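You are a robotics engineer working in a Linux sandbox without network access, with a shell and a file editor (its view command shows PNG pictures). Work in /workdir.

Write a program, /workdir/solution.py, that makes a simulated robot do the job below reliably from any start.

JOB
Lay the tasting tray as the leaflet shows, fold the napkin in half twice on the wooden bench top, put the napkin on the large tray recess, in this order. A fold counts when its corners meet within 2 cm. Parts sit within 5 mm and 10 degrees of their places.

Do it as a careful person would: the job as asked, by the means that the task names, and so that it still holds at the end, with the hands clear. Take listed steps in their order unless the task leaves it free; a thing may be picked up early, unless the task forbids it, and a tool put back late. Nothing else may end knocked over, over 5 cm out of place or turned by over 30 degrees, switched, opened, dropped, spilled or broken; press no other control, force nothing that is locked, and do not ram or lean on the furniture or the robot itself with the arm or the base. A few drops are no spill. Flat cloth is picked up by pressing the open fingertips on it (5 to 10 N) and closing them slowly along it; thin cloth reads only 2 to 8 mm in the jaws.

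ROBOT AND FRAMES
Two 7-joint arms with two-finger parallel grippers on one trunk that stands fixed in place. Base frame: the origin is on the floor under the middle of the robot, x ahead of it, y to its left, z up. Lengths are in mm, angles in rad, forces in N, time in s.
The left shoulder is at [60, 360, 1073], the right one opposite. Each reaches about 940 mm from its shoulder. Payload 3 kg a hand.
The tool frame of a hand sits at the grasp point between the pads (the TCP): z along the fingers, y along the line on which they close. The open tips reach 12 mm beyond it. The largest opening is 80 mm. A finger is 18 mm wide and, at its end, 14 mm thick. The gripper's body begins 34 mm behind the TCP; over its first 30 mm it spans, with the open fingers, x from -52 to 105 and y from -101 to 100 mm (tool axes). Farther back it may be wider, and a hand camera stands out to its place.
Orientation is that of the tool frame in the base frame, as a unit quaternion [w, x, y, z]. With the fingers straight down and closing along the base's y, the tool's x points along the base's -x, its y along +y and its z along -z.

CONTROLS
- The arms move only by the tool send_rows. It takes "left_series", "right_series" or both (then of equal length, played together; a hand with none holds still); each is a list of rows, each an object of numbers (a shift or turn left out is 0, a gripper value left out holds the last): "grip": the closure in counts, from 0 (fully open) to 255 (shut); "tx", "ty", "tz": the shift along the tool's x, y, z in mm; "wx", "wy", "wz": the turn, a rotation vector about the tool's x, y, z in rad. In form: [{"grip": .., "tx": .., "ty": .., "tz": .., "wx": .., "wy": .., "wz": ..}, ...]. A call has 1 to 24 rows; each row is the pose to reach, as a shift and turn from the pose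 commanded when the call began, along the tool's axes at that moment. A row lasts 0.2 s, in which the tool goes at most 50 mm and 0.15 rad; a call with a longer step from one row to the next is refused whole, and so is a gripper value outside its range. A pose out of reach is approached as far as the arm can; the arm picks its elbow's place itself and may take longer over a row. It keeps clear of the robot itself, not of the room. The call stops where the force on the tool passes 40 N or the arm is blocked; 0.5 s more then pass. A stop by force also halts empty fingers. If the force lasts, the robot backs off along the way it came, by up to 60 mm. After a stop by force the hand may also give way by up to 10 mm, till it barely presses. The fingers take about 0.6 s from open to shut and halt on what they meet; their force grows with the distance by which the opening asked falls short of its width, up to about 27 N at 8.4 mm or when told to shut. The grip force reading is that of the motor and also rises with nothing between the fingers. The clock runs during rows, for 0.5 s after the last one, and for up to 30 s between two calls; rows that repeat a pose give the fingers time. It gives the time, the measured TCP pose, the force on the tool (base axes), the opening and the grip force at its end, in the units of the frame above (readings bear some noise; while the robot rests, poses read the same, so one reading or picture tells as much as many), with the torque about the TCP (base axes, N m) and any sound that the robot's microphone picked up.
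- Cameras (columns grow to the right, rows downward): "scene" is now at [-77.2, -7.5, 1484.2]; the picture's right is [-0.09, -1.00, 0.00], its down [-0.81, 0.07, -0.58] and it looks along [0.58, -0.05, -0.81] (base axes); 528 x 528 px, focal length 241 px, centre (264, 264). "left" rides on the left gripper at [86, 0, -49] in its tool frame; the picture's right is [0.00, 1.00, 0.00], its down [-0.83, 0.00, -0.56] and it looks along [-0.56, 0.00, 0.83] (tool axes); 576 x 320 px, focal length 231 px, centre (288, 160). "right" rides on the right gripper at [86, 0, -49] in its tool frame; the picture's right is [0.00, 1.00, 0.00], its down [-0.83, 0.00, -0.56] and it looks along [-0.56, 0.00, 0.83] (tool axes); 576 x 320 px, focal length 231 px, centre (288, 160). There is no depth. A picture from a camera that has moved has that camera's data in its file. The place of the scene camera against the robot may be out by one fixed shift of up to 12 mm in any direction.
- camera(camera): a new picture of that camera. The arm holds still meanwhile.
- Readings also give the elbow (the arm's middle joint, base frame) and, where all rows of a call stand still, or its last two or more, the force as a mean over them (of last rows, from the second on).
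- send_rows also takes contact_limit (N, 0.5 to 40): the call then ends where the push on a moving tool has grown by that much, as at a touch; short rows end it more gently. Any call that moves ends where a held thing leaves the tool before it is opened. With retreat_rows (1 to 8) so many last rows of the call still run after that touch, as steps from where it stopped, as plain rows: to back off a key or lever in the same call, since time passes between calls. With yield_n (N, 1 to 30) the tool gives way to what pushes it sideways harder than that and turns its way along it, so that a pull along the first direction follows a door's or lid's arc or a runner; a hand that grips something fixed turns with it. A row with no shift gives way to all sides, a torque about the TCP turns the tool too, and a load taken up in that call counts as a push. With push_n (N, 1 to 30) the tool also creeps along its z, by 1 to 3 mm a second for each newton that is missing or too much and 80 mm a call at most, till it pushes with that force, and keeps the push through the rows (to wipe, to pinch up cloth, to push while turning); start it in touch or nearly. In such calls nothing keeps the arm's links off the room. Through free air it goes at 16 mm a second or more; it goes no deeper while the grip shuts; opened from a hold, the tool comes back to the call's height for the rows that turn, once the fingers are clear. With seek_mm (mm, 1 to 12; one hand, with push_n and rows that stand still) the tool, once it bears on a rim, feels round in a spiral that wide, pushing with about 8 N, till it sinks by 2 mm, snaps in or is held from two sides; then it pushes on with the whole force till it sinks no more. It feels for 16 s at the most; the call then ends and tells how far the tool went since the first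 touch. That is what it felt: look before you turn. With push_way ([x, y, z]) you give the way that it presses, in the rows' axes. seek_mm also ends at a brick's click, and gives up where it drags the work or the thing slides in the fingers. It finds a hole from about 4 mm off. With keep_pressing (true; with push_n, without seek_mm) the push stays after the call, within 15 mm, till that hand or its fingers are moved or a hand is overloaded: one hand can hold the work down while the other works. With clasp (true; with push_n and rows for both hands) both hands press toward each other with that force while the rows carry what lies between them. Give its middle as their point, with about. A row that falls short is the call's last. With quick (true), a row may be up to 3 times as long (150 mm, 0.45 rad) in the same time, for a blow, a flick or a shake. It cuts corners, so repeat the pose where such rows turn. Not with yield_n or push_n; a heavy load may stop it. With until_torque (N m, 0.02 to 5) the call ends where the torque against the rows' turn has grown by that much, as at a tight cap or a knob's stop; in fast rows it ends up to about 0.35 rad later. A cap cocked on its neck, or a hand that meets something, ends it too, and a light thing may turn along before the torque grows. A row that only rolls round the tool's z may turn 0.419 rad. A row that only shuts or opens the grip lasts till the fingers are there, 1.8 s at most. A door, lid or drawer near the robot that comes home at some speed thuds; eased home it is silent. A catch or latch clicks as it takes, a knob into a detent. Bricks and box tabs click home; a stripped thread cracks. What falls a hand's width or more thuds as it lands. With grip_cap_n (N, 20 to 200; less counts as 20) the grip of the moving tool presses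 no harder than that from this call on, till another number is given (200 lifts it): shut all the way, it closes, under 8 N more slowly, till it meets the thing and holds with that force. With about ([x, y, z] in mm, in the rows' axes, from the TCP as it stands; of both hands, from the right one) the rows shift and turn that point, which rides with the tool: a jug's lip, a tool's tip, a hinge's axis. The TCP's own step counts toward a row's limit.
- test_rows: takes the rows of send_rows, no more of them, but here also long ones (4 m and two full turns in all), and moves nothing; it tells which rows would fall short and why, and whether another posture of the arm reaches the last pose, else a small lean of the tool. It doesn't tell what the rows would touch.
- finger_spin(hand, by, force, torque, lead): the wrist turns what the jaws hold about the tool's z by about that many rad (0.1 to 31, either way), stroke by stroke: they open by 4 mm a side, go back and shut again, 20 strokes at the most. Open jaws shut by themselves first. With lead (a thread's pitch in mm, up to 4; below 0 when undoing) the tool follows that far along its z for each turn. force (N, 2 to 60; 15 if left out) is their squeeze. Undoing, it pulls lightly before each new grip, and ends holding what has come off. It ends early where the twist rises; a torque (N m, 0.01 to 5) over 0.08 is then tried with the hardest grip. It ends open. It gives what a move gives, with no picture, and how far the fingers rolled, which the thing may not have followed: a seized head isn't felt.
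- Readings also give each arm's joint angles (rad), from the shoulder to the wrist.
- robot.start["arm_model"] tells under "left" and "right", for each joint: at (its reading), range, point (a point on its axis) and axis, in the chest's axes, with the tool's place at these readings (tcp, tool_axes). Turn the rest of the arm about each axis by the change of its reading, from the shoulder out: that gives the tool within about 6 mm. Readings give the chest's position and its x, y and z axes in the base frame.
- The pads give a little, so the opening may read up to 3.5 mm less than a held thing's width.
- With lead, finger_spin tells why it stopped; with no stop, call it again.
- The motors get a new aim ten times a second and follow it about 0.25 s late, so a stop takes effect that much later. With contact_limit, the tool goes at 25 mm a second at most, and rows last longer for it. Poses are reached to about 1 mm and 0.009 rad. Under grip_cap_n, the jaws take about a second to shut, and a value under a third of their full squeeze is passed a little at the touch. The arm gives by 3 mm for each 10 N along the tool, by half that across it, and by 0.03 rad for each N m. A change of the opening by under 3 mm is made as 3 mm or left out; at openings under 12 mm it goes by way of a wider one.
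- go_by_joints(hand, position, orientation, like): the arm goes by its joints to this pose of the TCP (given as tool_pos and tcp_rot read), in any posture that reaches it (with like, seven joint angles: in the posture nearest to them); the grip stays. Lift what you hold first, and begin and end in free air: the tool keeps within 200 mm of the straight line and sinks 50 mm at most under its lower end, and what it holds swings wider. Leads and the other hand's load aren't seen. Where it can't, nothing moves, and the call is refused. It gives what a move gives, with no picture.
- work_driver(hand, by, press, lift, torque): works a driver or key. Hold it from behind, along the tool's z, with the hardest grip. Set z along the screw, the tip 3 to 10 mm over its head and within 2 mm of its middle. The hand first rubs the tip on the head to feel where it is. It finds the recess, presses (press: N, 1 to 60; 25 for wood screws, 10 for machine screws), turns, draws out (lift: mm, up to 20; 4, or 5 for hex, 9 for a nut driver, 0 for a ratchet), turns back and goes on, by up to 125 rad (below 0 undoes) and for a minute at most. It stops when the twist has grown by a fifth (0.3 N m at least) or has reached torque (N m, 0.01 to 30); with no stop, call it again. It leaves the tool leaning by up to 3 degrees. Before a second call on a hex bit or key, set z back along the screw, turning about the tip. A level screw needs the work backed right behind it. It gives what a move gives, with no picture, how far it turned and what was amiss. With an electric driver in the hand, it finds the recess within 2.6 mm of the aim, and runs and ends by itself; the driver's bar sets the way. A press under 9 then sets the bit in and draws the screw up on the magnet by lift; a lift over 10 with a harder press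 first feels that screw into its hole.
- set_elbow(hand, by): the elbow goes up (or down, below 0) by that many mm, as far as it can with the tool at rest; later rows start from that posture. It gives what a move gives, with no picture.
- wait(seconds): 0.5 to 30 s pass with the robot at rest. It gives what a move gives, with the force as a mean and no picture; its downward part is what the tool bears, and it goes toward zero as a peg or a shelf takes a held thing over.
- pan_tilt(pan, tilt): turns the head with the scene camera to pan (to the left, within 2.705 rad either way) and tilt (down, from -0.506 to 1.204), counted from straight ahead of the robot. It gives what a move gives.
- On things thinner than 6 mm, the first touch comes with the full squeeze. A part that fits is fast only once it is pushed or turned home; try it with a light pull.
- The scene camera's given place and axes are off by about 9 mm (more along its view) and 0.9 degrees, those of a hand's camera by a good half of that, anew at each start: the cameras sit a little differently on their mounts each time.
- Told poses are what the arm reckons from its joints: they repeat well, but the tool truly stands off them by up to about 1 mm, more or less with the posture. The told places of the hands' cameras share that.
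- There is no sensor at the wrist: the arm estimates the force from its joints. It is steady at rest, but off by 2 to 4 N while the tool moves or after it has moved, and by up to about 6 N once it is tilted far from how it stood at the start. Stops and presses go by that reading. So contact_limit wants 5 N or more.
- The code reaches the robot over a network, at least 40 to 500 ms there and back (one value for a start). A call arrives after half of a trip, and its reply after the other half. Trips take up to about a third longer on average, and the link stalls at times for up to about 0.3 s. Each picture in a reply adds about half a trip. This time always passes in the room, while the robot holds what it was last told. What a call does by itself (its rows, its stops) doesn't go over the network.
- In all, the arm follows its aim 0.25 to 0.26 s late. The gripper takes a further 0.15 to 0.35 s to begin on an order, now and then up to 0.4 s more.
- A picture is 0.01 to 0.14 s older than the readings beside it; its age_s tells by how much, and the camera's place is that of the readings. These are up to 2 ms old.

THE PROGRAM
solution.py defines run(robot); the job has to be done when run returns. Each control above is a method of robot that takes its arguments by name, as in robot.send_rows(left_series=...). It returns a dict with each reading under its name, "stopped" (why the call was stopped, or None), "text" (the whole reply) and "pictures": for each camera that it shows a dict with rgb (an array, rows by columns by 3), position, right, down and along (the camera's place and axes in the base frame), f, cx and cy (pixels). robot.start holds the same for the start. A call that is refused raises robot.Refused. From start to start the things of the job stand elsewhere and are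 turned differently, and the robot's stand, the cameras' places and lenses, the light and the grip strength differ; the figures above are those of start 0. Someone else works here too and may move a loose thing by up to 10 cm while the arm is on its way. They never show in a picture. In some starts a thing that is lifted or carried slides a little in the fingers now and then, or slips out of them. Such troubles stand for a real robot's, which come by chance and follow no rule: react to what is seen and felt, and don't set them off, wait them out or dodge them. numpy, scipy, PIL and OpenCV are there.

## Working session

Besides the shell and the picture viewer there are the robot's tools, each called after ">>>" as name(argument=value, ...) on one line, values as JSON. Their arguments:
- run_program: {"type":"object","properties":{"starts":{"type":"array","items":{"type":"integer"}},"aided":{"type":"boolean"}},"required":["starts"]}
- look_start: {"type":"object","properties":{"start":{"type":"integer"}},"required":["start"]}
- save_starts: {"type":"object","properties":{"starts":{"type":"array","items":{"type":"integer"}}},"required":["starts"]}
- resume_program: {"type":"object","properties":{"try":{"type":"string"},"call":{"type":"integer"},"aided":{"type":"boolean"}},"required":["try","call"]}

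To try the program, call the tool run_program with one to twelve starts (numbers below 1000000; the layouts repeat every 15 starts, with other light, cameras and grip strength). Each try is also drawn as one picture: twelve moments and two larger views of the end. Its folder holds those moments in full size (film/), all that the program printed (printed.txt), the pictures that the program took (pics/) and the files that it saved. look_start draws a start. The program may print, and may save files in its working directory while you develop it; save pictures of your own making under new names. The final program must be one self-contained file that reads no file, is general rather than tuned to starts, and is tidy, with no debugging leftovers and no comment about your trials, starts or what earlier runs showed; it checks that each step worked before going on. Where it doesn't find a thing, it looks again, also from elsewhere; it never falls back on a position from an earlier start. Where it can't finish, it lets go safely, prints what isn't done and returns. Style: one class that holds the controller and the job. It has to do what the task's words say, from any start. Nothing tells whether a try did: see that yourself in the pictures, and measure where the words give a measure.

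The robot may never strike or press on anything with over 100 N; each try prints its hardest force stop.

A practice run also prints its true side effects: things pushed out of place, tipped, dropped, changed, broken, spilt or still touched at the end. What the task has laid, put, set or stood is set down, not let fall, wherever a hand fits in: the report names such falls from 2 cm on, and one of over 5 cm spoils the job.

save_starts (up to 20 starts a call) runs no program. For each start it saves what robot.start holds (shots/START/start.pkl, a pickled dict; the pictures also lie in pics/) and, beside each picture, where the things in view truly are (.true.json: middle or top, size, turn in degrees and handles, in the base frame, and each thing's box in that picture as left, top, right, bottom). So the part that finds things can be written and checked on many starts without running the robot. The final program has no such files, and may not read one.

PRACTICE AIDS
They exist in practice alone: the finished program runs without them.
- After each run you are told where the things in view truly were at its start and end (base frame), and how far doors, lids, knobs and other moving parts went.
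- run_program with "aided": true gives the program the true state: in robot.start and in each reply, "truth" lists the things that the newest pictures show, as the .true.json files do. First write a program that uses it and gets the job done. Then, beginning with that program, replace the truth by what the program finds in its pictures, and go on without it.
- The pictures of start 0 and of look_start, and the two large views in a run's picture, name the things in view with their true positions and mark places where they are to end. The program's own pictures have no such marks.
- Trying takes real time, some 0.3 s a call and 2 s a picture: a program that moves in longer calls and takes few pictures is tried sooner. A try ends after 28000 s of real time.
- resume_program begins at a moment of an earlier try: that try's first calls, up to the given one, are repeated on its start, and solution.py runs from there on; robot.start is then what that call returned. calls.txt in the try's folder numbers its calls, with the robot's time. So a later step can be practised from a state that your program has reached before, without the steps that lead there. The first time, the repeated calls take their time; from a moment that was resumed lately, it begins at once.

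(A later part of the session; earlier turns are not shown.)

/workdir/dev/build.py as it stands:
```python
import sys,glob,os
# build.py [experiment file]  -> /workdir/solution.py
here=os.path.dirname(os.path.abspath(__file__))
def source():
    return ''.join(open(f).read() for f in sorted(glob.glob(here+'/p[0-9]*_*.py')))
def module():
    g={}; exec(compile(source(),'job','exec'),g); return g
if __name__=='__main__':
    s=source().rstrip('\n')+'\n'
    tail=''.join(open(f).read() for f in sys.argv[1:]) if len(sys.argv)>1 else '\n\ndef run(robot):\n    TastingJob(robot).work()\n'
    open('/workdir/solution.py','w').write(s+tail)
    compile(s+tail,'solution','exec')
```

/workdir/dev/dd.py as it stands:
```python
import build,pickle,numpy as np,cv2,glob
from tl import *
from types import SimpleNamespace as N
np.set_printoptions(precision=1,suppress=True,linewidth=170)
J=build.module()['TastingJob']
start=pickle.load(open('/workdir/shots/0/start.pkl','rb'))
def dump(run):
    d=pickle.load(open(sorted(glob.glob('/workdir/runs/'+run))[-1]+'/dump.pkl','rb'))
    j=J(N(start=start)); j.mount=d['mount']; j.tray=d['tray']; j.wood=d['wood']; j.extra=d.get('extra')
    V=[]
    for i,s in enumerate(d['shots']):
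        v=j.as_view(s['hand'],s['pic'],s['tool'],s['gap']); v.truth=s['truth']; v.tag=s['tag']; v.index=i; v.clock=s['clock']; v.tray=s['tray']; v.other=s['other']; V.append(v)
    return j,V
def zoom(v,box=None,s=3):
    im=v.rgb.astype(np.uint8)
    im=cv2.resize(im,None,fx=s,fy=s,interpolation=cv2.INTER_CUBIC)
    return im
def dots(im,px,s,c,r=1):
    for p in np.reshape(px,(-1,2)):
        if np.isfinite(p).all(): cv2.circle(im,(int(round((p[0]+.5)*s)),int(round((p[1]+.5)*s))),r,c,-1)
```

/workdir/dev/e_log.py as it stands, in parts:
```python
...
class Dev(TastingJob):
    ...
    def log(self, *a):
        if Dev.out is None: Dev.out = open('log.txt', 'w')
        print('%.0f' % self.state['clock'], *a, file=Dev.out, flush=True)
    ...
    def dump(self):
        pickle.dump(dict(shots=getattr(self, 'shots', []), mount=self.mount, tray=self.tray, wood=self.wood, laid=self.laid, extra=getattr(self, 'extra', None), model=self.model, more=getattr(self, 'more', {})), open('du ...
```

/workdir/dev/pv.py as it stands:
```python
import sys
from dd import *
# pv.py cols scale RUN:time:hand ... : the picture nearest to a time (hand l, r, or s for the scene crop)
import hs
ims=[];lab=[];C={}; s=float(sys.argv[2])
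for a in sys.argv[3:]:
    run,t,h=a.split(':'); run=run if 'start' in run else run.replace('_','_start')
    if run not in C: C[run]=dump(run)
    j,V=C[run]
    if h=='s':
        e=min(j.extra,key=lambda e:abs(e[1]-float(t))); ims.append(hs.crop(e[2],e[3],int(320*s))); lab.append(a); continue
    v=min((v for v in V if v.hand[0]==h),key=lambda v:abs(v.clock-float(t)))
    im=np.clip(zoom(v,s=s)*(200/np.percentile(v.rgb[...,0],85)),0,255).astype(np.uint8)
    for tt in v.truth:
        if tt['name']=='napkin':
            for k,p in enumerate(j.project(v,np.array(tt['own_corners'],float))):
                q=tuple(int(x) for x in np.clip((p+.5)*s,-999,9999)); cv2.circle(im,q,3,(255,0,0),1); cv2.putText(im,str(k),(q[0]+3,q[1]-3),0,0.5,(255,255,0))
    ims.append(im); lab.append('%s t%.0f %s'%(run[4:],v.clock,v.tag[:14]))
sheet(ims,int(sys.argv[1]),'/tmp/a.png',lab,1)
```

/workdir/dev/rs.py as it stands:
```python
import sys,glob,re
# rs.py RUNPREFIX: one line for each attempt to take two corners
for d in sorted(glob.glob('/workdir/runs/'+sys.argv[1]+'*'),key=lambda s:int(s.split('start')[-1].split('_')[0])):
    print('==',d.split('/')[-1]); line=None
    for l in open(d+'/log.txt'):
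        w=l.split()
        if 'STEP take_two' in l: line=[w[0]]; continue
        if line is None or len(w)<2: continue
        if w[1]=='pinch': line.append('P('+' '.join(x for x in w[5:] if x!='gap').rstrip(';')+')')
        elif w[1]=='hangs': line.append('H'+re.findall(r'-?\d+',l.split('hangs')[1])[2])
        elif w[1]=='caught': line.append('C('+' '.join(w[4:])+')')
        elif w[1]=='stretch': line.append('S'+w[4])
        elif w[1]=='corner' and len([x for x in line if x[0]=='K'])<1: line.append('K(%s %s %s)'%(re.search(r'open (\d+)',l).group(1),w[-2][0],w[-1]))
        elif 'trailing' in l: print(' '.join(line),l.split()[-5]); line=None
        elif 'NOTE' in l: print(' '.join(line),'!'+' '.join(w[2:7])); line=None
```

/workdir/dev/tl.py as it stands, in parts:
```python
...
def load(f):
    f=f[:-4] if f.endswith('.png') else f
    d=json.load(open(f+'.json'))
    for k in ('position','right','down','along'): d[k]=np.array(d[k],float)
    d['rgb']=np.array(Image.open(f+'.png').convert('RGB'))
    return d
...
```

View /tmp/a.png

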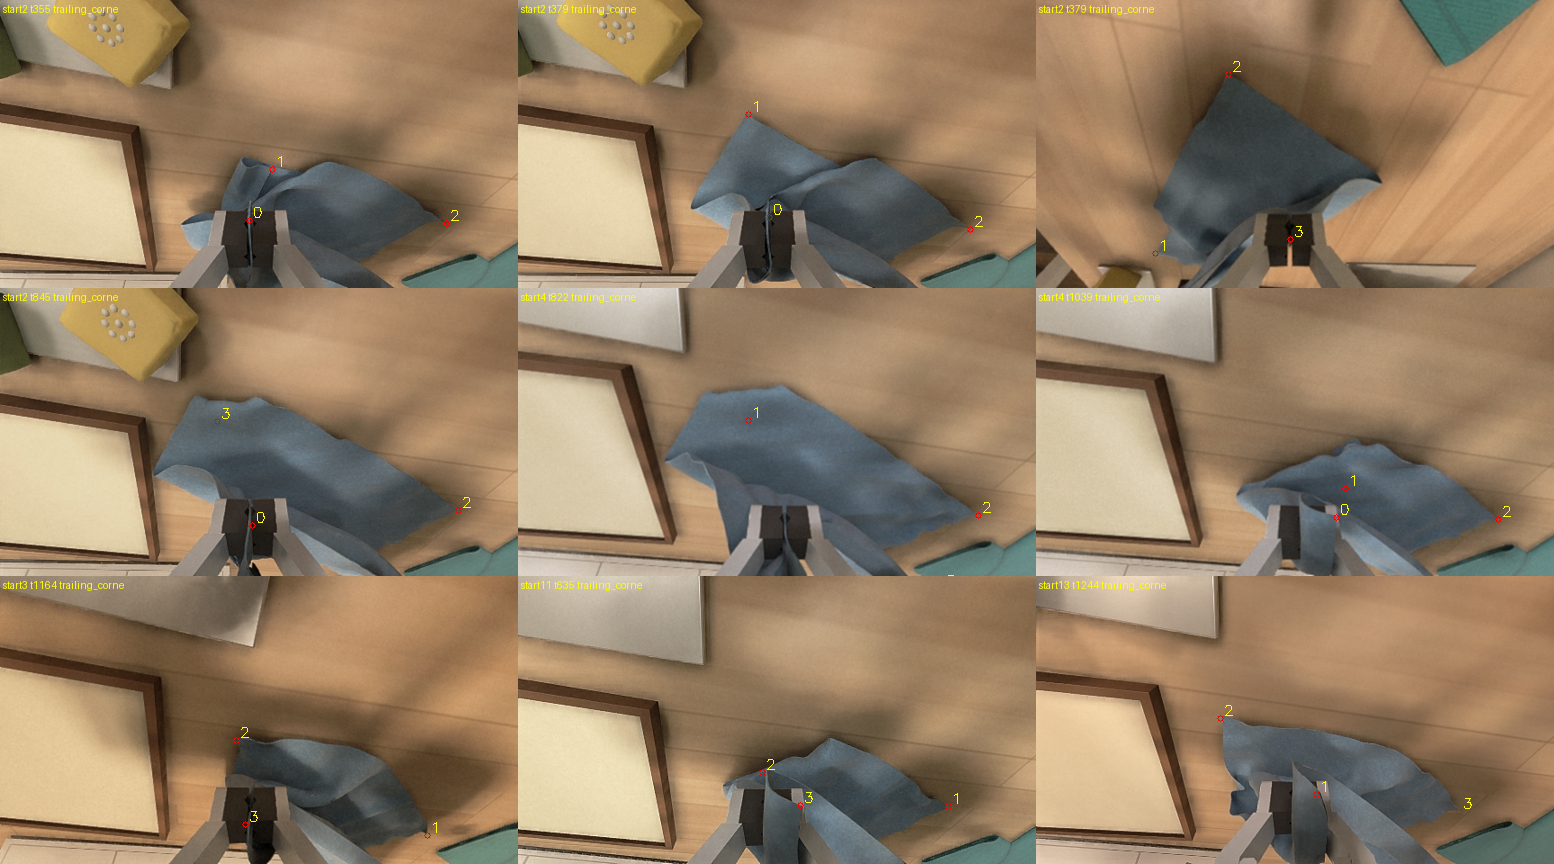

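```bash
cd /workdir/dev; cat > hl.py <<'E'
import sys,glob,pickle,re,numpy as np
for pre in sys.argv[1:]:
  for d in sorted(glob.glob('/workdir/runs/'+pre+'*'),key=lambda s:int(s.split('start')[-1].split('_')[0])):
    D=pickle.load(open(d+'/dump.pkl','rb'))
    if not D.get('extra') or 'lane' not in D['more']: continue
    o=D['more']['lane']; a=np.radians(-35); R=np.array([[np.cos(a),-np.sin(a)],[np.sin(a),np.cos(a)]])
    T=[(float(l.split()[0]),l.split()) for l in open(d+'/log.txt') if 'MARK trailing' in l]
    print('==',d.split('/')[-1],o)
    for tag,clock,pic,truth in D['extra']:
        n=[t for t in truth if t['name']=='napkin']; nx=[w for t,w in T if 0<t-clock<16]
        if tag!='hang' or not n or not nx: continue
        C=np.array(n[0]['own_corners'],float); L=np.c_[(C[:,:2]-o)@R,C[:,2]-740]
        lo=L[np.argsort(L[:,2])[:2]]; lo=lo[np.argsort(-lo[:,1])]
        F=np.array([[int(x) for x in s.split(',')] for s in nx[0][-4:]]); F=F[np.argsort(F[:,2])[:2]]; F=F[np.argsort(-F[:,1])]
        print('%.0f'%clock,(lo+[60,0,0]).round().astype(int).tolist(),nx[0][-5],F[:,:2].tolist())
E
python3 hl.py 042 039 | sed 's/, /,/g'
```

```text
== 042_start1 [708.94735647 277.03899985]
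256 [[-42,148,68],[22,-100,23]] TT [[31,203],[-7,-99]]
956 [[42,140,41],[13,-146,56]] TT [[-27,140],[21,-159]]
979 [[-23,143,34],[28,-157,58]] TT [[-30,137],[24,-164]]
== 042_start2 [706.27557641 246.91892934]
344 [[-14,106,33],[-6,-100,87]] TT [[0,110],[82,-83]]
370 [[-21,123,35],[8,-118,71]] TT [[0,127],[68,-141]]
394 [[-17,96,35],[25,-106,89]] TT [[0,100],[106,-66]]
572 [[46,129,33],[45,-146,96]] TF [[-3,136],[100,-94]]
597 [[-11,125,27],[40,-153,100]] TF [[-14,119],[107,-135]]
622 [[-11,122,26],[34,-156,101]] TF [[-13,116],[107,-140]]
810 [[28,132,31],[20,-162,87]] TF [[-8,133],[87,-143]]
835 [[-7,129,29],[19,-158,100]] TF [[-11,125],[89,-146]]
860 [[-9,128,30],[16,-159,101]] TF [[-13,124],[89,-146]]
1047 [[4,66,77],[-56,-158,129]] FT [[62,68],[101,-203]]
1076 [[2,61,78],[-57,-168,131]] FF [[64,62],[99,-206]]
1102 [[1,60,76],[-59,-166,132]] FF [[63,64],[97,-209]]
== 042_start3 [743.30936829 216.84031046]
346 [[1,117,55],[-25,-146,86]] TT [[41,130],[64,-170]]
676 [[32,165,52],[27,-138,60]] TT [[30,173],[39,-138]]
1132 [[37,137,57],[62,-127,92]] TF [[40,158],[92,-109]]
1154 [[6,136,55],[68,-132,89]] TT [[44,155],[95,-120]]
1176 [[4,132,54],[92,-106,89]] TF [[46,155],[97,-118]]
== 042_start4 [719.65681993 216.19935585]
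324 [[-12,153,41],[-9,-145,60]] TT [[25,178],[22,-134]]
617 [[20,112,36],[-5,-72,124]] TT [[11,112],[173,-99]]
789 [[20,131,29],[37,-164,81]] TF [[-9,127],[88,-124]]
812 [[-6,123,27],[48,-156,90]] TF [[-10,119],[82,-137]]
834 [[-9,120,27],[47,-153,95]] TF [[-9,115],[79,-142]]
1006 [[-20,124,30],[17,-20,99]] TF [[-10,119],[87,-40]]
1030 [[-28,125,32],[38,-46,91]] TF [[-7,123],[81,-46]]
1054 [[-30,124,32],[39,-50,91]] TF [[-8,121],[80,-48]]
1231 [[-8,139,57],[10,-123,116]] FT [[25,143],[95,-117]]
1256 [[-16,133,56],[5,-124,115]] FF [[22,136],[97,-127]]
1280 [[-16,130,54],[2,-126,115]] FF [[23,135],[97,-130]]
== 042_start5 [721.83807604 162.31352393]
297 [[-30,133,47],[-34,-153,78]] TT [[4,155],[29,-151]]
503 [[15,75,165],[-9,6,119]] FF [[193,69],[90,20]]
768 [[-31,132,56],[19,-131,63]] TT [[31,180],[24,-124]]
== 042_start6 [707.236366   245.99688434]
616 [[13,151,29],[4,-149,75]] TT [[-15,152],[22,-153]]
== 042_start7 [704.02174669 280.85576585]
1079 [[23,119,53],[15,-179,108]] TT [[47,120],[98,-182]]
== 042_start8 [714.80803472 230.9229238 ]
582 [[-15,151,44],[-10,-134,61]] TT [[22,164],[34,-140]]
805 [[-18,137,29],[8,-139,61]] TT [[-4,145],[51,-145]]
== 042_start11 [705.52714236 248.59388768]
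305 [[1,134,52],[-25,-148,76]] TT [[28,144],[47,-168]]
627 [[17,118,45],[36,24,109]] TF [[18,116],[128,-74]]
788 [[19,156,60],[12,-129,22]] TT [[25,166],[-10,-132]]
== 042_start12 [717.87935659 225.44253437]
268 [[15,145,51],[-15,-149,70]] TT [[35,154],[43,-159]]
713 [[-23,112,44],[39,-172,75]] TT [[13,131],[56,-174]]
== 042_start13 [719.62591401 205.50595819]
290 [[-8,151,55],[11,-131,27]] TT [[29,174],[1,-127]]
521 [[-2,140,27],[12,-151,46]] TT [[-6,148],[19,-154]]
915 [[6,128,294],[39,22,69]] TF [[80,132],[96,8]]
1216 [[32,123,53],[22,-156,105]] TT [[34,131],[130,-139]]
1235 [[18,114,51],[64,-167,106]] TT [[27,127],[119,-155]]
== 039_start0 [702.36440727 255.46627024]
393 [[13,129,52],[-23,-142,65]] TT [[25,140],[30,-157]]
768 [[-14,86,52],[-19,-163,118]] TF [[12,111],[112,-149]]
937 [[30,145,45],[14,-151,47]] TT [[71,132],[12,-156]]
1188 [[52,155,277],[-7,-116,226]] FF [[88,149],[19,-112]]
== 039_start1 [712.89056786 276.78864702]
264 [[-6,160,82],[-14,-107,55]] TF [[88,172],[14,-118]]
472 [[55,44,155],[25,-63,162]] FF [[189,60],[186,-50]]
669 [[4,122,49],[-16,-146,73]] TT [[16,132],[49,-168]]
1109 [[-26,140,50],[9,-124,74]] TT [[25,157],[47,-123]]
1182 [[-1,159,47],[8,-149,23]] TT [[14,174],[-24,-131]]
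== 039_start4 [719.95133284 215.84813608]
329 [[-8,155,36],[0,-141,64]] TT [[2,171],[16,-139]]
400 [[68,137,65],[1,-135,29]] FT [[83,96],[-17,-119]]
581 [[11,150,50],[-15,-134,50]] TT [[28,160],[20,-143]]
652 [[-23,134,46],[16,-149,57]] TT [[11,155],[33,-146]]
== 039_start5 [722.05240475 161.99348695]
281 [[-18,134,33],[44,-141,56]] TT [[-12,148],[27,-157]]
650 [[-16,48,146],[-38,-4,90]] FF [[131,52],[60,9]]
== 039_start7 [704.28343249 280.96837518]
412 [[38,146,50],[12,-150,50]] TT [[18,153],[24,-149]]
514 [[20,142,40],[24,-160,61]] TT [[4,138],[88,-140]]
622 [[86,37,101],[-9,-143,284]] FF [[200,39],[24,-143]]
787 [[0,63,174],[0,62,148]] FF [[139,69],[116,63]]
955 [[30,134,35],[-4,-146,71]] TT [[-7,135],[30,-148]]
1017 [[16,166,55],[25,-133,25]] TT [[16,168],[14,-133]]
1077 [[49,153,62],[41,-144,66]] TT [[34,155],[48,-149]]
== 039_start8 [716.34324216 228.75194606]
478 [[-17,103,93],[-6,-56,46]] TF [[70,80],[25,-45]]
1206 [[-5,49,44],[-3,-111,181]] TF [[25,51],[166,-114]]
== 039_start11 [707.05246461 246.70180095]
307 [[24,137,53],[-24,-155,86]] TT [[25,141],[56,-169]]
379 [[-1,134,27],[14,-171,55]] TT [[-3,135],[26,-175]]
== 039_start12 [718.02098265 225.15362282]
277 [[-4,147,53],[29,-143,52]] TT [[28,167],[24,-143]]
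340 [[5,142,29],[-13,-157,51]] TT [[1,147],[20,-163]]
```

```bash
cd /workdir/dev; python3 - <<'E'
import json,glob,numpy as np
for s in range(15):
    T={}
    for f in glob.glob('/workdir/shots/%d/pics/*.true.json'%s)+glob.glob('/workdir/shots/%d/*.true.json'%s):
        d=json.load(open(f))
        for t in (d if isinstance(d,list) else d.get('things',d)): T[t['name']]=t
    if s==0:
        for k,t in T.items(): print(k,{a:b for a,b in t.items() if a not in('name','box','own_corners')})
    g=lambda w:[t for k,t in T.items() if w in k]
    tr=g('tasting tray') or g('tray'); pl=g('plate'); pg=g('peg')
    def c(t): return np.round(t.get('centre',t.get('top'))).astype(int).tolist()[:2],round(t.get('yaw',0))
    print(s,[c(t) for t in tr][:1],[c(t) for t in pl],[c(t) for t in pg],[c(t) for t in g('napkin')])
E
```

```text
tasting tray {'centre': [801.0, -197.0, 747.0], 'size': [425.0, 220.0, 14.0], 'yaw': -90.0, 'tilt': 0, 'foot_top_z': [740.0, 754.0]}
flavour card {'centre': [612.0, 190.0, 773.0], 'size': [88.0, 9.0, 67.0], 'yaw': -82.0, 'tilt': 0, 'foot_top_z': [740.0, 807.0]}
iced petit four {'centre': [672.0, 90.0, 761.0], 'size': [43.0, 42.0, 34.0], 'yaw': -90.0, 'tilt': 10, 'foot_top_z': [740.0, 781.0]}
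cake fork {'centre': [639.0, -364.0, 746.0], 'size': [13.0, 130.0, 12.0], 'yaw': 15.0, 'tilt': 0, 'foot_top_z': [740.0, 752.0]}
napkin {'centre': [824.0, 244.0, 758.0], 'corners': [[812.0, 89.0, 751.0], [901.0, 132.0, 745.0], [938.0, 290.0, 741.0], [762.0, 351.0, 755.0]], 'top_z': 797.0, 'lies_open': 0.35}
wooden bench top {'top': [874.0, 370.0, 740.0], 'size': [1620.0, 628.0], 'yaw': -90.0}
large tray recess {'top': [802.0, -95.0, 749.0], 'size': [204.0, 204.0], 'yaw': -90.0}
clothes peg {'centre': [642.0, 395.0, 748.0], 'size': [100.0, 14.0, 16.0], 'yaw': -10.0, 'tilt': 0, 'foot_top_z': [740.0, 756.0]}
sample plate {'centre': [635.0, -83.0, 743.0], 'size': [310.0, 70.0, 6.0], 'yaw': -90.0, 'tilt': 0, 'foot_top_z': [740.0, 746.0]}
0 [([801, -197], -90)] [([635, -83], -90)] [([642, 395], -10)] [([824, 244], 0)]
1 [([841, -161], -91)] [([654, -90], -91)] [([642, 395], -10)] [([769, 231], 0)]
2 [([805, -197], -92)] [([626, -105], -92)] [([642, 395], -10)] [([815, 249], 0)]
3 [([815, -215], -92)] [([634, -102], -94)] [([642, 395], -10)] [([816, 236], 0)]
4 [([800, -234], -87)] [([627, -145], -90)] [([642, 345], -10)] [([822, 156], 0)]
5 [([815, -287], -87)] [] [([642, 295], -10)] [([812, 108], 0)]
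6 [([819, -194], -90)] [([634, -106], -86)] [([642, 395], -10)] [([826, 265], 0)]
7 [([794, -167], -90)] [([626, -45], -89)] [([642, 445], -10)] [([820, 261], 0)]
8 [([808, -216], -89)] [([624, -100], -87)] [([642, 395], -10)] [([818, 253], 0)]
9 [([803, -187], -92)] [([627, -83], -90)] [([642, 395], -10)] [([813, 230], 0)]
10 [([802, -187], -91)] [([622, -96], -88)] [([642, 395], -10)] [([821, 227], 0)]
11 [([802, -195], -92)] [([627, -95], -90)] [([642, 395], -10)] [([828, 239], 0)]
12 [([814, -221], -87)] [([613, -147], -88)] [([642, 345], -10)] [([821, 174], 0)]
13 [([823, -244], -87)] [([627, -145], -90)] [([642, 345], -10)] [([808, 211], 0)]
14 [([822, -214], -91)] [([624, -137], -94)] [([642, 345], -10)] [([806, 206], 0)]
```

```bash
cd /workdir/dev; python3 rs.py 042 | cut -c1-125; ls /workdir/runs/042_start1; ls /workdir/start0/pics
```

```text
== 042_start0
== 042_start1
126 P(5.4 c2@43) H-340 C(c0@23) S367 K(113 T c3@8) P(2.2 c3@17 c1@45) S253 TT
521 P(1.9 c0@122) H-280 H-280 C(c3@28) S296 !the napkin is not held
637 P(1.9 c1@55) H-353 C(c3@18) S381 K(79 T c0@5) P(8.1 c0@16 c2@22) !the pinch at a corner
794 P(29.4 c3@36) !the pinch at the napkin's
832 P(9.5 c3@33 c2@41) H-368 C(c0@26) S388 K(101 T c1@7) P(2.2 c1@1) S241 TT
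== 042_start2
209 P(7.8 c1@74) H-382 C(c0@22) S389 K(95 T c3@1) P(2.0 c3@13) S245 TT
445 P(2.0 c2@64) H-347 C(c0@26) S377 K(87 T c1@2) P(2.0 c1@8 c3@29) S255 TF
672 P(2.0 c2@66) H-353 C(c0@22) S379 K(92 T c1@5) P(1.8 c1@13) S254 TF
910 P(2.0 c3@18) H-343 C(c1@8) S370 K(63 F c0@5) P(2.2 c0@24) S268 FT
1157 P(7.4 c1@46 c3@67) H-239 H-227 C(c2@26) S228 !the napkin is not held
== 042_start3
221 P(2.4 c3@64) H-299 H-289 C(c1@34) S327 K(84 T c0@1) P(2.1 c0@20) S251 TT
454 P(8.4 c2@81) H-280 H-275 C(c3@28 c0@59) S281 !the napkin is not held
563 P(1.8 c1@65) H-355 C(c3@19) S383 K(103 T c2@11) P(2.1 c0@24 c2@24) S275 TT
850 P(2.1 c1@36 c0@49) H-347 H-347 C(c3@33) S370 K(96 T c0@5) P(7.0 c0@17 c2@23) !the pinch at a corner
1025 P(1.8 c1@57) H-342 C(c3@20) S367 K(94 T c0@8) P(2.4 c2@15 c0@20) S251 TF
== 042_start4
195 P(2.0 c2@69) H-350 C(c0@27) S380 K(95 T c3@2) P(2.0 c3@13 c1@47) S268 TT
499 P(1.9 c1@33 c0@35) H-331 C(c2@24 c3@58) S356 K(108 T c3@6) P(1.9 c3@26 c1@69) S238 TT
670 P(3.1 c1@56 c2@58) H-350 C(c0@33) S360 K(135 F c1@19) P(1.5 c3@27 c1@27) S234 TF
883 P(6.8 c2@64) H-362 C(c0@30 c3@53) S384 K(92 T c3@3) P(2.0 c3@15 c1@31) S254 TF
1102 P(3.1 c0@39 c1@67) H-338 C(c2@31) S353 K(95 T c3@5) P(2.0 c3@17 c1@38) S260 FT
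== 042_start5
169 P(2.1 c2@51) H-295 H-293 C(c0@28) S331 K(95 T c3@1) P(2.0 c3@14 c1@39) S269 TT
381 P(8.8 c1@54 c3@58) H-308 H-306 C(c0@35) S331 K(149 F c3@6) P(2.0 c3@27 c1@28) S268 FF
554 P(2.4 c3@40 c0@69) H-236 H-209 C(c2@26 c3@59) S199 !the napkin is not held
654 P(2.2 c0@81) H-326 C(c2@19) S352 K(101 T c1@3) P(2.1 c3@14 c1@18) S266 TT
1014 P(8.5 c3@116) H-256 H-251 C(c3@21 c2@54) S222 !the napkin is not held
1131 P(30.2 c3@92) !the pinch at the napkin's
== 042_start6
351 P(1.9 c2@71) H-284 H-278 C(c1@34 c0@34) S288 !the napkin is not held
482 P(2.0 c2@70) H-362 C(c0@25) S377 K(91 T c3@1) P(1.9 c3@10 c1@30) S260 TT
722 P(2.6 c0@40 c1@43) H-314 H-304 H-304 H-304 !the hanging tip of the
898 P(3.4 c3@62) H-165 H-150 C(c1@80) S180 !the napkin is not held
1025 P(2.5 c1@18 c0@57) H-233 H-230 C(c0@27) S214 !the napkin is not held
1147 P(3.0 c2@69) H-337 C(c0@14) S350 K(108 T c1@9) P(2.2 c3@13 c1@18) S262 !the napkin is not in
== 042_start7
399 P(7.0 c3@70) H-300 H-298 C(c2@22 c1@23) S328 K(87 T c2@37) !a hand was stopped on
531 P(1.8 c3@38) H-334 C(c1@20 c2@48) S367 K(89 T c2@2) !a hand was stopped on
647 P(2.9 c2@23 c1@40) H-265 H-239 C(c3@26) S250 !the napkin is not held
754 P(2.2 c3@43) H-305 H-293 C(c1@57) S303 !the napkin is not held
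854 P(2.2 c3@44 c2@62) H-262 H-257 C(c1@48 c0@65) S284 !the napkin is not held
955 P(8.5 c1@13) H-413 H-413 C(c3@26) S433 K(82 T c2@3) P(2.0 c2@17 c0@19) S256 TT
== 042_start8
335 P(2.8 c2@56) H-287 H-284 C(c0@20) S294 !the napkin is not held
449 P(2.0 c2@77) H-344 C(c0@21) S378 K(97 T c1@4) P(2.2 c1@13) S242 TT
679 P(2.2 c3@38 c0@44) H-359 C(c2@15) S379 K(96 T c1@3) P(2.0 c1@4 c3@21) S247 TT
987 P(2.5 c2@115) H-274 H-253 H-254 H-256 !the hanging tip of the
1143 P(2.2 c1@18 c0@22) H-233 H-197 C(c1@40 c0@57) S210 !the napkin is not held
== 042_start11
182 P(2.2 c3@26) H-373 C(c1@30) S398 K(86 T c0@1) P(2.2 c2@14 c0@19) S244 TT
397 P(9.0 c1@101) H-278 H-272 C(c3@36) S303 !the napkin is not held
513 P(1.8 c1@82) H-337 C(c3@32 c0@53) S363 K(89 T c0@4) P(2.2 c0@24 c2@34) S242 TF
672 P(1.8 c1@71) H-335 C(c3@25) S368 K(117 F c0@16) P(2.2 c0@27 c1@51) S255 TT
882 P(9.4 c1@68) H-356 C(c2@21) S384 K(124 F c3@38) !the napkin's corner is not
1008 P(5.0 c3@69) H-262 H-268 C(c2@30) S294 !the napkin is not held
1121 P(1.4 c3@68) H-260 H-261 C(c0@25 c3@26) S269 !the napkin is not held
== 042_start12
154 P(2.1 c3@63) H-319 C(c1@17) S354 K(85 T c0@1) P(2.1 c0@20) S256 TT
386 P(9.2 c2@118) H-284 H-269 C(c0@32) S277 !the napkin is not held
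493 P(1.9 c3@41) H-238 H-221 C(c3@17 c1@58) S235 !the napkin is not held
591 P(3.4 c2@55 c1@68) H-313 H-310 C(c3@25) S326 K(90 T c0@3) P(2.1 c0@22 c2@56) S263 TT
898 P(3.6 c1@115) H-280 H-271 C(c2@21 c3@61) S283 !the napkin is not held
1003 P(6.5 c2@81) H-277 H-277 C(c0@19) S278 !the napkin is not held
1105 P(2.7 c0@27) H-382 C(c2@21) S397 K(97 T c1@3) P(3.6 c3@4 c1@14) !the pinch at a corner
== 042_start13
165 P(1.9 c3@66) H-306 H-307 C(c1@25) S335 K(84 T c0@1) P(2.2 c0@20) S256 TT
381 P(30.2 c0@161) !the pinch at the napkin's
406 P(3.1 c0@40 c3@59) H-360 C(c2@36) S387 K(84 T c1@2) P(1.9 c1@10) S242 TT
620 P(2.4 c1@131) H-270 H-255 H-254 H-254 !the hanging tip of the
761 P(29.8 c2@118) !the pinch at the napkin's
792 P(14.6 c2@85) H-296 H-295 C(c0@19) S328 K(128 F c3@14) P(1.9 c3@20 c1@27) S238 TF
968 P(7.7 c3@27 c0@37) H-269 H-263 C(c1@29) S255 !the napkin is not held
1068 P(30.2 c1@113) !the pinch at the napkin's
1098 P(1.9 c0@25 c3@63) H-313 H-310 C(c1@31) S342 K(93 T c0@4) P(2.2 c0@20 c2@29) S240 TT
1361 P(7.2 c0@147) H-245 H-244 C(c2@29 c1@31) S266 !the napkin is not held
calls.txt
dump.pkl
film
film.png
log.txt
pics
printed.txt
solution.py
000_left.json
000_left.png
000_right.json
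000_right.png
000_scene.json
000_scene.png
```

```bash
cd /workdir/dev; python3 pv.py 3 0.9 042_1:478:l 042_1:501:l 042_1:517:l 042_1:1168:l 042_1:1190:l 042_1:1206:l 042_5:978:l 042_5:997:l 042_5:1011:l; cat mr.py; cat e_ul.py; awk '$0 ~ /28[0-9]\.|29[0-3]\./' /workdir/runs/042_start1/calls.txt | cut -c1-100 | head -40
```

```text
# mr.py MARKER e_x.py RUN... : dev build for resume_program at the (last) log line of each RUN that holds MARKER (RUN@call gives the call)
import sys,pickle,base64,glob,build,os,re
S=[]
for run in sys.argv[3:]:
    run,*at=run.split('@')
    d='/workdir/runs/'+run
    D=pickle.load(open(d+'/dump.pkl','rb')); D.pop('shots'); D.pop('extra',None)
    calls=[(int(l.split()[0]),float(l.split()[1]),l.split()[3]) for l in open(d+'/calls.txt') if l[0].isdigit()]
    if at: c=[x for x in calls if x[0]==int(at[0])][0]
    else:
        t=float([l for l in open(d+'/log.txt') if re.search(sys.argv[1],l)][-1].split()[0])
        c=[x for x in calls if x[1]<t+0.9][-1]
    S.append((c[1],D)); print(run,c)
src=build.source().rstrip('\n')+'\n'+open('e_log.py').read()+open('e_cloth.py').read()+'''
import base64
def resumed(robot, cls=None):
    S = pickle.loads(base64.b64decode(%r))
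    D = min(S, key=lambda s: abs(s[0] - robot.start['clock']))[1]
    robot.start.setdefault('arm_model', D['model'])
    j = (cls or Cl)(robot)
    j.mount, j.tray, j.wood, j.laid = D['mount'], D['tray'], D['wood'], D['laid']
    j.more = dict(D.get('more', {}))
    for k, v in j.more.items(): setattr(j, k, v)
    return j
'''%base64.b64encode(pickle.dumps(S)).decode()+open(sys.argv[2]).read()
open('/workdir/solution.py','w').write(src); compile(src,'s','exec')


def st(j, tag, hand='left'):
    j.snap(tag); C = j.own(); p = j.pose(hand)[0]
    D = np.linalg.norm(C[:, None] - C, axis=-1)[np.triu_indices(4, 1)]
    j.log('MARK', tag, 'tcp', j.lane_xy(p[:2] - j.lane.origin), round(p[2] - 740), 'gap', j.gap(hand), j.corner_list(), D.round() if D.max() < 120 else '')

def touch(j, hand, limit=6):
    p, R = j.pose(hand); z = j.bench + j.hand_depth(R, j.gap(hand), slice(2, None))
    j.line(hand, np.r_[p[:2], z + 10], R, step=10)
    j.line(hand, np.r_[p[:2], z - 6], R, step=1.6, contact_limit=limit)

def unpinch(j, hand, gap, force=6):
    touch(j, hand)
    rows = [{}] * 3 + [{"grip": j.counts(g)} for g in np.linspace(8, gap, int(gap / 6))] + [{}] * 2
    j.call("send_rows", **{hand + "_series": rows}, push_n=force)
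    j.line(hand, j.pose(hand)[0] + 50 * j.UP, step=12)

def begin(robot):
    j = resumed(robot)
    j.lane = Record(origin=j.more['lane'], yaw=j.LANE_YAW); j.brink = Record(origin=j.more['brink'], yaw=0.0)
    return j

def stacks(j):
    C = j.own()[:, :2]; order = np.argsort(C @ j.level(55)); r, l = C[order[:2]].mean(0), C[order[2:]].mean(0)
    yaw = j.heading(l - r) - 90
    return l, r, yaw, j.level(yaw), j.level(yaw + 90)
133 282.2 s send_rows
134 283.8 s send_rows
135 287.3 s send_rows
136 289.2 s send_rows
137 289.6 s camera
138 290.2 s camera
139 290.8 s camera
140 292.6 s send_rows
```

View /tmp/a.png

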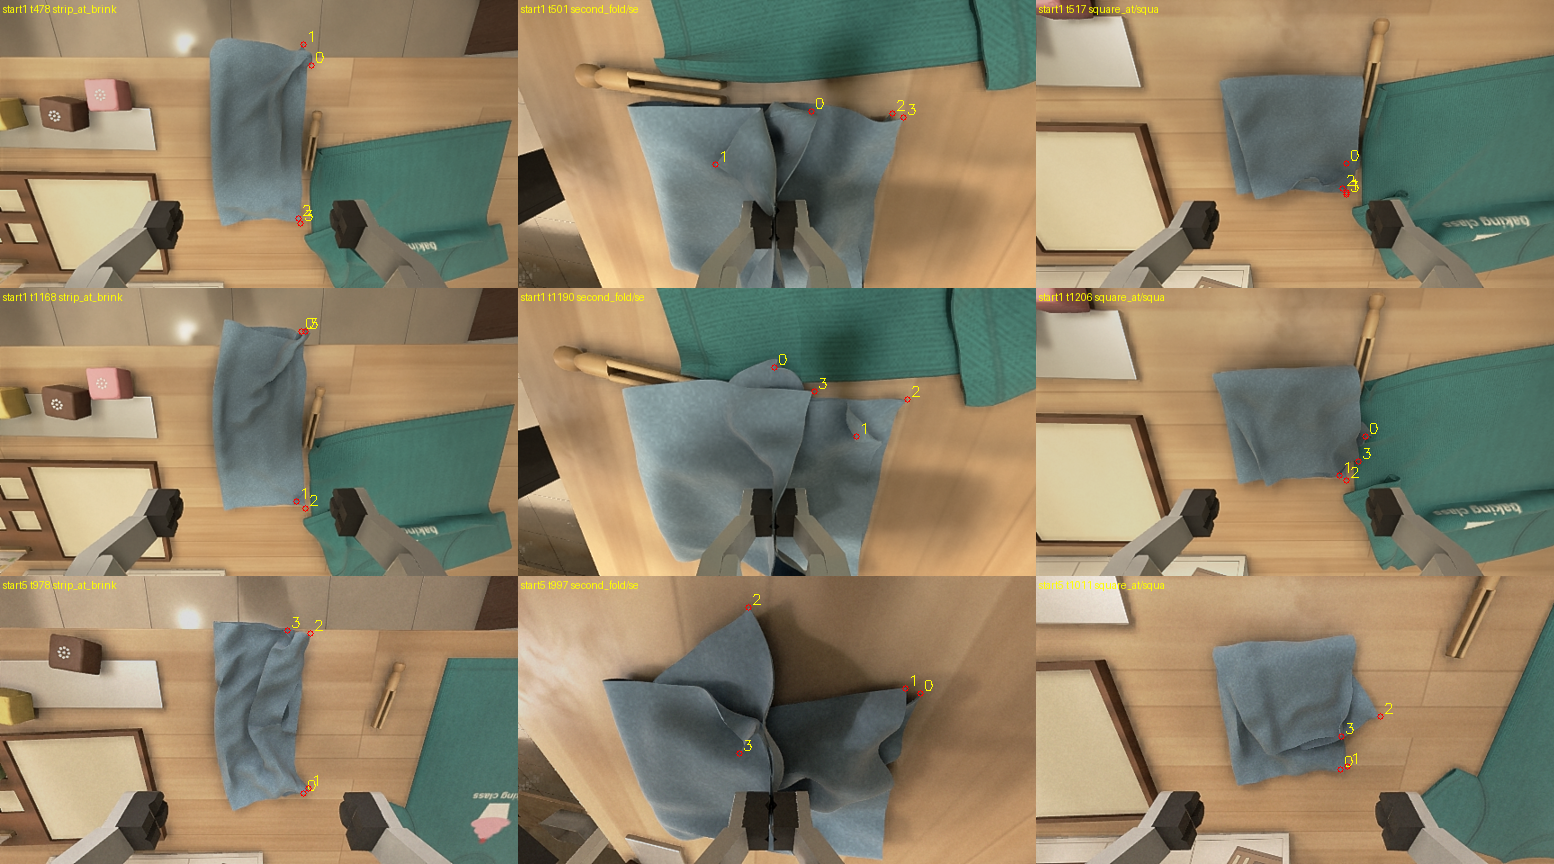

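```bash
cd /workdir/dev; python3 - <<'E'
from dd import *
j,V=dump('042_start1'); last=None
for v in V:
    t=[t for t in v.truth if 'shirt' in t['name'].lower()]
    if t:
        c=np.array(t[0]['centre'])
        if last is None or np.abs(c-last).max()>3: print('%.0f'%v.clock,v.tag[:30],c)
        last=c
E
sed -n '/LAID/,$p' /workdir/runs/042_start1/log.txt | awk '$1>280 && $1<470' | cut -c1-150; cat /workdir/runs/042_start0/log.txt | tail -22 | cut -c1-200
```

```text
237 pinch/take_corner/take_two_cor [819. 640. 742.]
309 pinch/first_fold [815. 637. 742.]
323 trailing_corners/trailing_corn [841. 494. 750.]
337 report/lay_corners/first_fold [845. 496. 747.]
434 pinch/first_fold [849. 496. 746.]
458 survey_napkin [854. 496. 747.]
289 LAY b first s253 sp9 0 -6 z 5 5 mv -3 3 | 1 -6 z 2 1 mv 8 9
309 pinch l y-85 p0 gap 2.4 c3@11 c2@15; r y5 p14 gap 2.4 c0@7 c1@18;
319   SHORT {'left': (array([919.7, 328.1, 875.5]), array([935. , 346.2, 875.1]), array([-0. ,  1.3,  0.2,  0.6, -0.2,  1. , -1.3]))}
320 stretch 236 -> 270 of 304 [ 0.5 -0.3]
323 corner [811. 253.] -137 open 61 blunt 0 False False c3@110
323 corner [769. 203.] 57 open 38 blunt inf False False c0@109
326 corner [794. 309.] -130 open 47 blunt 7 False False c3@70
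326 corner [716. 202.] 56 open 35 blunt inf False False c0@74
326 MARK trailing [[51, 75], [49, -57]] FF 38,-131,80 24,-146,67 25,144,70 28,141,69
337 LAY C d12 s270 sp1 -3 5 z 27 19 mv 4 0 | 7 -18 z 17 6 mv -12 4
348 LAY c d12 s270 sp1 -2 13 z 18 10 mv 2 -10 | 1 -13 z 7 6 mv -12 4
366 pinch l y-83 p0 gap 3.0 c3@13 c2@23; r y7 p0 gap 2.7 c0@12 c1@21;
366 REPINCH bad 18
404 pinch l y-87 p0 gap 5.7 c3@17 c2@22; r y3 p7 gap 3.0 c1@15 c0@15;
404 REPINCH bad 12
434 pinch l y-88 p0 gap 10.3 c3@14 c2@24; r y2 p14 gap 2.7 c0@6 c1@32;
434 REPINCH bad 18
458 MARK folded 304 True 318x156 fill 0.91 [22 39]
458 SWEEP 1
458 STEP second_fold
342   card before release [-141.7  369.    -5.7] 94 [  64.3 -100.    43.6]
355 seated card False [-7.2 -2.4 -0.4] 0.12 err [ 209.1 -472.6   38.7] yaw -0 tilt 94/2
363 search card
387 Traceback (most recent call last):
  File "solution.py", line 2227, in run
    if j.to_tray(j.loose[slot].place)[1] > 225: j.lay(slot)
                                                ~~~~~^^^^^^
  File "solution.py", line 1314, in lay
    self.inspect(slot)
    ~~~~~~~~~~~~^^^^^^
  File "solution.py", line 2020, in inspect
    p = super().inspect(slot); self.log('inspect', slot, p.place, '%.2f' % p.support, self.truth_of(p)); return p
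  File "solution.py", line 930, in inspect
    self.search_for(slot)
    ~~~~~~~~~~~~~~~^^^^^^
  File "solution.py", line 2022, in search_for
    self.log('search', slot); super().search_for(slot)
                              ~~~~~~~~~~~~~~~~~~^^^^^^
  File "solution.py", line 887, in search_for
    raise self.Trouble(f"the {slot} is not in sight")
<run_path>.TastingJob.Trouble: the card is not in sight
```

```bash
cd /workdir/dev; cat /workdir/runs/042_start0/log.txt | head -40 | cut -c1-200; cat /workdir/runs/042_start0/printed.txt | tail -5; sed -n '1,/LAID/p' /workdir/runs/042_start7/log.txt | cut -c1-170
```

```text
30 search card
41 inspect raspberry [701.3 166.1 758.2] 0.86 err [-0.7  0.1  0.2] yaw -0 tilt 0/4
66 pick raspberry left True cost 8.0 [-0.1  0.   6.4] pitch -16 lean 0 gap 39.1 15.9
66   route raspberry 50 top 34  cpu 0.4
76   carried raspberry 39.1 err [-0.1 -0.5  1.1] yaw -0 tilt 0/0
101 inspect raspberry [ 731.6 -136.3  766.5] 0.96 err [-0.4  0.7 -0.5] yaw 0 tilt 0/1
115 pick raspberry right True cost 0.0 [0.1 0.  6.5] pitch 0 lean 0 gap 40.1 15.2
115   route raspberry 20 top 34  cpu 0.3
120   carried raspberry 40.1 err [-0.5  0.4 -0.1] yaw 1 tilt 0/0
136 seated raspberry True [-0.2 -0.8  1.7] 0.90 err [-0.6  0.5  0.4] yaw 1 tilt 0/2
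149 inspect chocolate [671.7  89.9 760. ] 0.98 err [-0.3 -0.1 -1. ] yaw -0 tilt 10/10
171 pick chocolate right True cost 0.0 [-0.3  0.   6.5] pitch 0 lean 0 gap 39.8 14.9
171   route chocolate 42 top 34  cpu 0.4
174   STOP row 6 (right hand): the held thing left the tool; the comma z [(797.8, [-2.7, 0.0, -2.1])]
174   carried chocolate 15.0 err [ -4.7 -19.9  30.3] yaw -5 tilt 10/0
174 TROUBLE the chocolate did not get to its place in the fingers
190 inspect chocolate [686.   55.9 761. ] 0.95 err [-0.  -0.1 -0. ] yaw -0 tilt 10/10
212 pick chocolate right True cost 0.0 [-0.  -0.1  6. ] pitch 0 lean 0 gap 39.1 16.6
212   route chocolate 38 top 37  cpu 0.4
220   carried chocolate 39.1 err [-1.9 -0.3 -0.1] yaw -0 tilt 1/0
236 seated chocolate True [ 1.3  0.6 -0.3] 0.89 err [-0.2  0.1 -0.5] yaw 0 tilt 0/1
246 inspect card [611.9 189.7 779. ] 0.89 err [-0.  -0.3  1.6] yaw -0 tilt 0/1
266 pick card right True cost 0.0 [0.  0.3 9.8] pitch 0 lean 17 gap 1.7 16.2
266   route card 62 top 34  cpu 0.6
269   STOP row 10 (right hand): the held thing left the tool; the comm z [(815.7, [0.8, 1.4, -2.0])]
269   carried card 0.0 err [ -6.5 -54.6  58.5] yaw -0 tilt 94/0
269 TROUBLE the card did not get to its place in the fingers
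269   card before release [-140.9  368.9   -5.7] 94 [-147.2  314.6   67. ]
289 search card
299 inspect card [646.3 173.5 769. ] 0.62 err [-15.7   0.5  21.6] yaw -0 tilt 94/0
320 pick card right True cost 0.0 [-0.  -0.2 10.5] pitch 0 lean 17 gap 0.0 14.7
320   route card 59 top 34  cpu 0.6
329   carried card 0.0 err [ 200.8 -471.    69.7] yaw -0 tilt 94/17
342   card before release [-141.7  369.    -5.7] 94 [  64.3 -100.    43.6]
355 seated card False [-7.2 -2.4 -0.4] 0.12 err [ 209.1 -472.6   38.7] yaw -0 tilt 94/2
363 search card
387 Traceback (most recent call last):
  File "solution.py", line 2227, in run
    if j.to_tray(j.loose[slot].place)[1] > 225: j.lay(slot)
                                                ~~~~~^^^^^^
27 search card
52 inspect raspberry [580.4  66.6 761.9] 0.89 err [-1.6 -0.4 -0.1] yaw 0 tilt 10/9
71 pick raspberry right True cost 0.0 [0. 0. 6.] pitch 0 lean 0 gap 39.4 17.5
71   route raspberry 53 top 34  cpu 0.4
80   carried raspberry 39.2 err [-0.9 -0.1  0. ] yaw -0 tilt 4/0
88   STOP row 22 (right hand): F changed by as mu z [(776.0, [1.2, -1.8, 1.2])]
96 seated raspberry False [1.1 0.5 4.1] 0.99 err [-0.2 -0.7  0.9] yaw 0 tilt 7/4
102 inspect raspberry [ 808.2 -275.4  769.6] 0.76 err [ 0.2 -0.4  0.6] yaw -0 tilt 7/4
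118 pick raspberry right True cost 0.0 [0.1 0.  6.6] pitch 0 lean 0 gap 39.1 18.2
118   route raspberry 8 top 34  cpu 0.3
120   carried raspberry 39.1 err [-0.  -0.9  0.6] yaw 0 tilt 7/0
128   STOP row 22 (right hand): F changed by as mu z [(776.1, [0.4, -0.2, -0.1])]
136 seated raspberry False [ 0.3 -0.3  3.9] 0.99 err [-0.2 -0.5  0.7] yaw -1 tilt 7/3
144 inspect raspberry [ 807.3 -276.5  769.1] 0.88 err [ 0.3 -0.5  0.1] yaw -1 tilt 7/4
157 pick raspberry right True cost 0.0 [-0.4  0.   6.1] pitch 0 lean 0 gap 39.1 18.1
157   route raspberry 8 top 34  cpu 0.3
160   carried raspberry 39.1 err [-0.6 -0.6  0.2] yaw -0 tilt 7/0
177 seated raspberry False [ 0.2 -0.2  3.8] 0.99 err [-0.1 -0.3  0.6] yaw -0 tilt 7/3
184 inspect raspberry [ 807.1 -276.3  769.6] 0.86 err [ 0.1 -0.3  0.6] yaw -0 tilt 7/4
198 pick raspberry right True cost 0.0 [-0.2  0.   5.9] pitch 0 lean 0 gap 39.1 18.0
198   route raspberry 8 top 35  cpu 0.3
200   carried raspberry 39.1 err [-0.  -1.   0.8] yaw 1 tilt 8/0
208   STOP row 21 (right hand): F changed by as mu z [(775.3, [3.4, -0.5, 1.2])]
217 seated raspberry False [ 0.5 -0.   4. ] 0.99 err [-0.8 -0.3  0.8] yaw -0 tilt 7/4
223 inspect raspberry [ 807.5 -276.2  769.7] 0.81 err [-0.5 -0.2  0.7] yaw -1 tilt 7/5
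240 pick raspberry right True cost 0.0 [-1.1  0.   5.7] pitch 0 lean 0 gap 39.1 17.8
240   route raspberry 8 top 36  cpu 0.3
242   carried raspberry 39.1 err [ 0.3 -0.8  0.7] yaw -0 tilt 2/0
258 seated raspberry True [-0.3 -0.8  1.9] 0.95 err [-0.7 -1.   0.7] yaw -0 tilt 0/2
270 inspect chocolate [724.8 130.9 756.2] 0.93 err [-1.2 -0.1 -0.8] yaw 1 tilt 0/0
292 pick chocolate right True cost 4.0 [ 0.   0.  10.1] pitch -24 lean 0 gap 39.4 18.4
292   route chocolate 42 top 34  cpu 0.4
300   carried chocolate 39.4 err [ 0.4 -0.6 -0.7] yaw -0 tilt 0/0
315 elbow r [ 0.6  0.8 -0.6] [ 0.3  0.7 -0.2]
319 seated chocolate True [0.  0.3 0.9] 0.84 err [-0.3 -0.8  0.7] yaw 0 tilt 0/1
330 inspect card [687.9 220.8 778.1] 0.76 err [-1.  -0.2  0.7] yaw -1 tilt 0/2
353 pick card right True cost 12.0 [0.  0.5 9.9] pitch 0 lean 17 gap 1.6 20.8
353   route card 72 top 34  cpu 0.6
364   carried card 1.6 err [-0.  -0.3  0.4] yaw -0 tilt 17/17
373   STOP row 12 (right hand): F changed by as mu z [(796.6, [0.5, -0.1, 1.1])]
377   card before release [ 67.5 -98.9  33.2] 17 [ 63.7 -99.   47.4]
391 seated card True [0.5 0.3 0.7] 0.79 err [-0.3 -1.2  0.8] yaw 0 tilt 0/3
391 LAID
```

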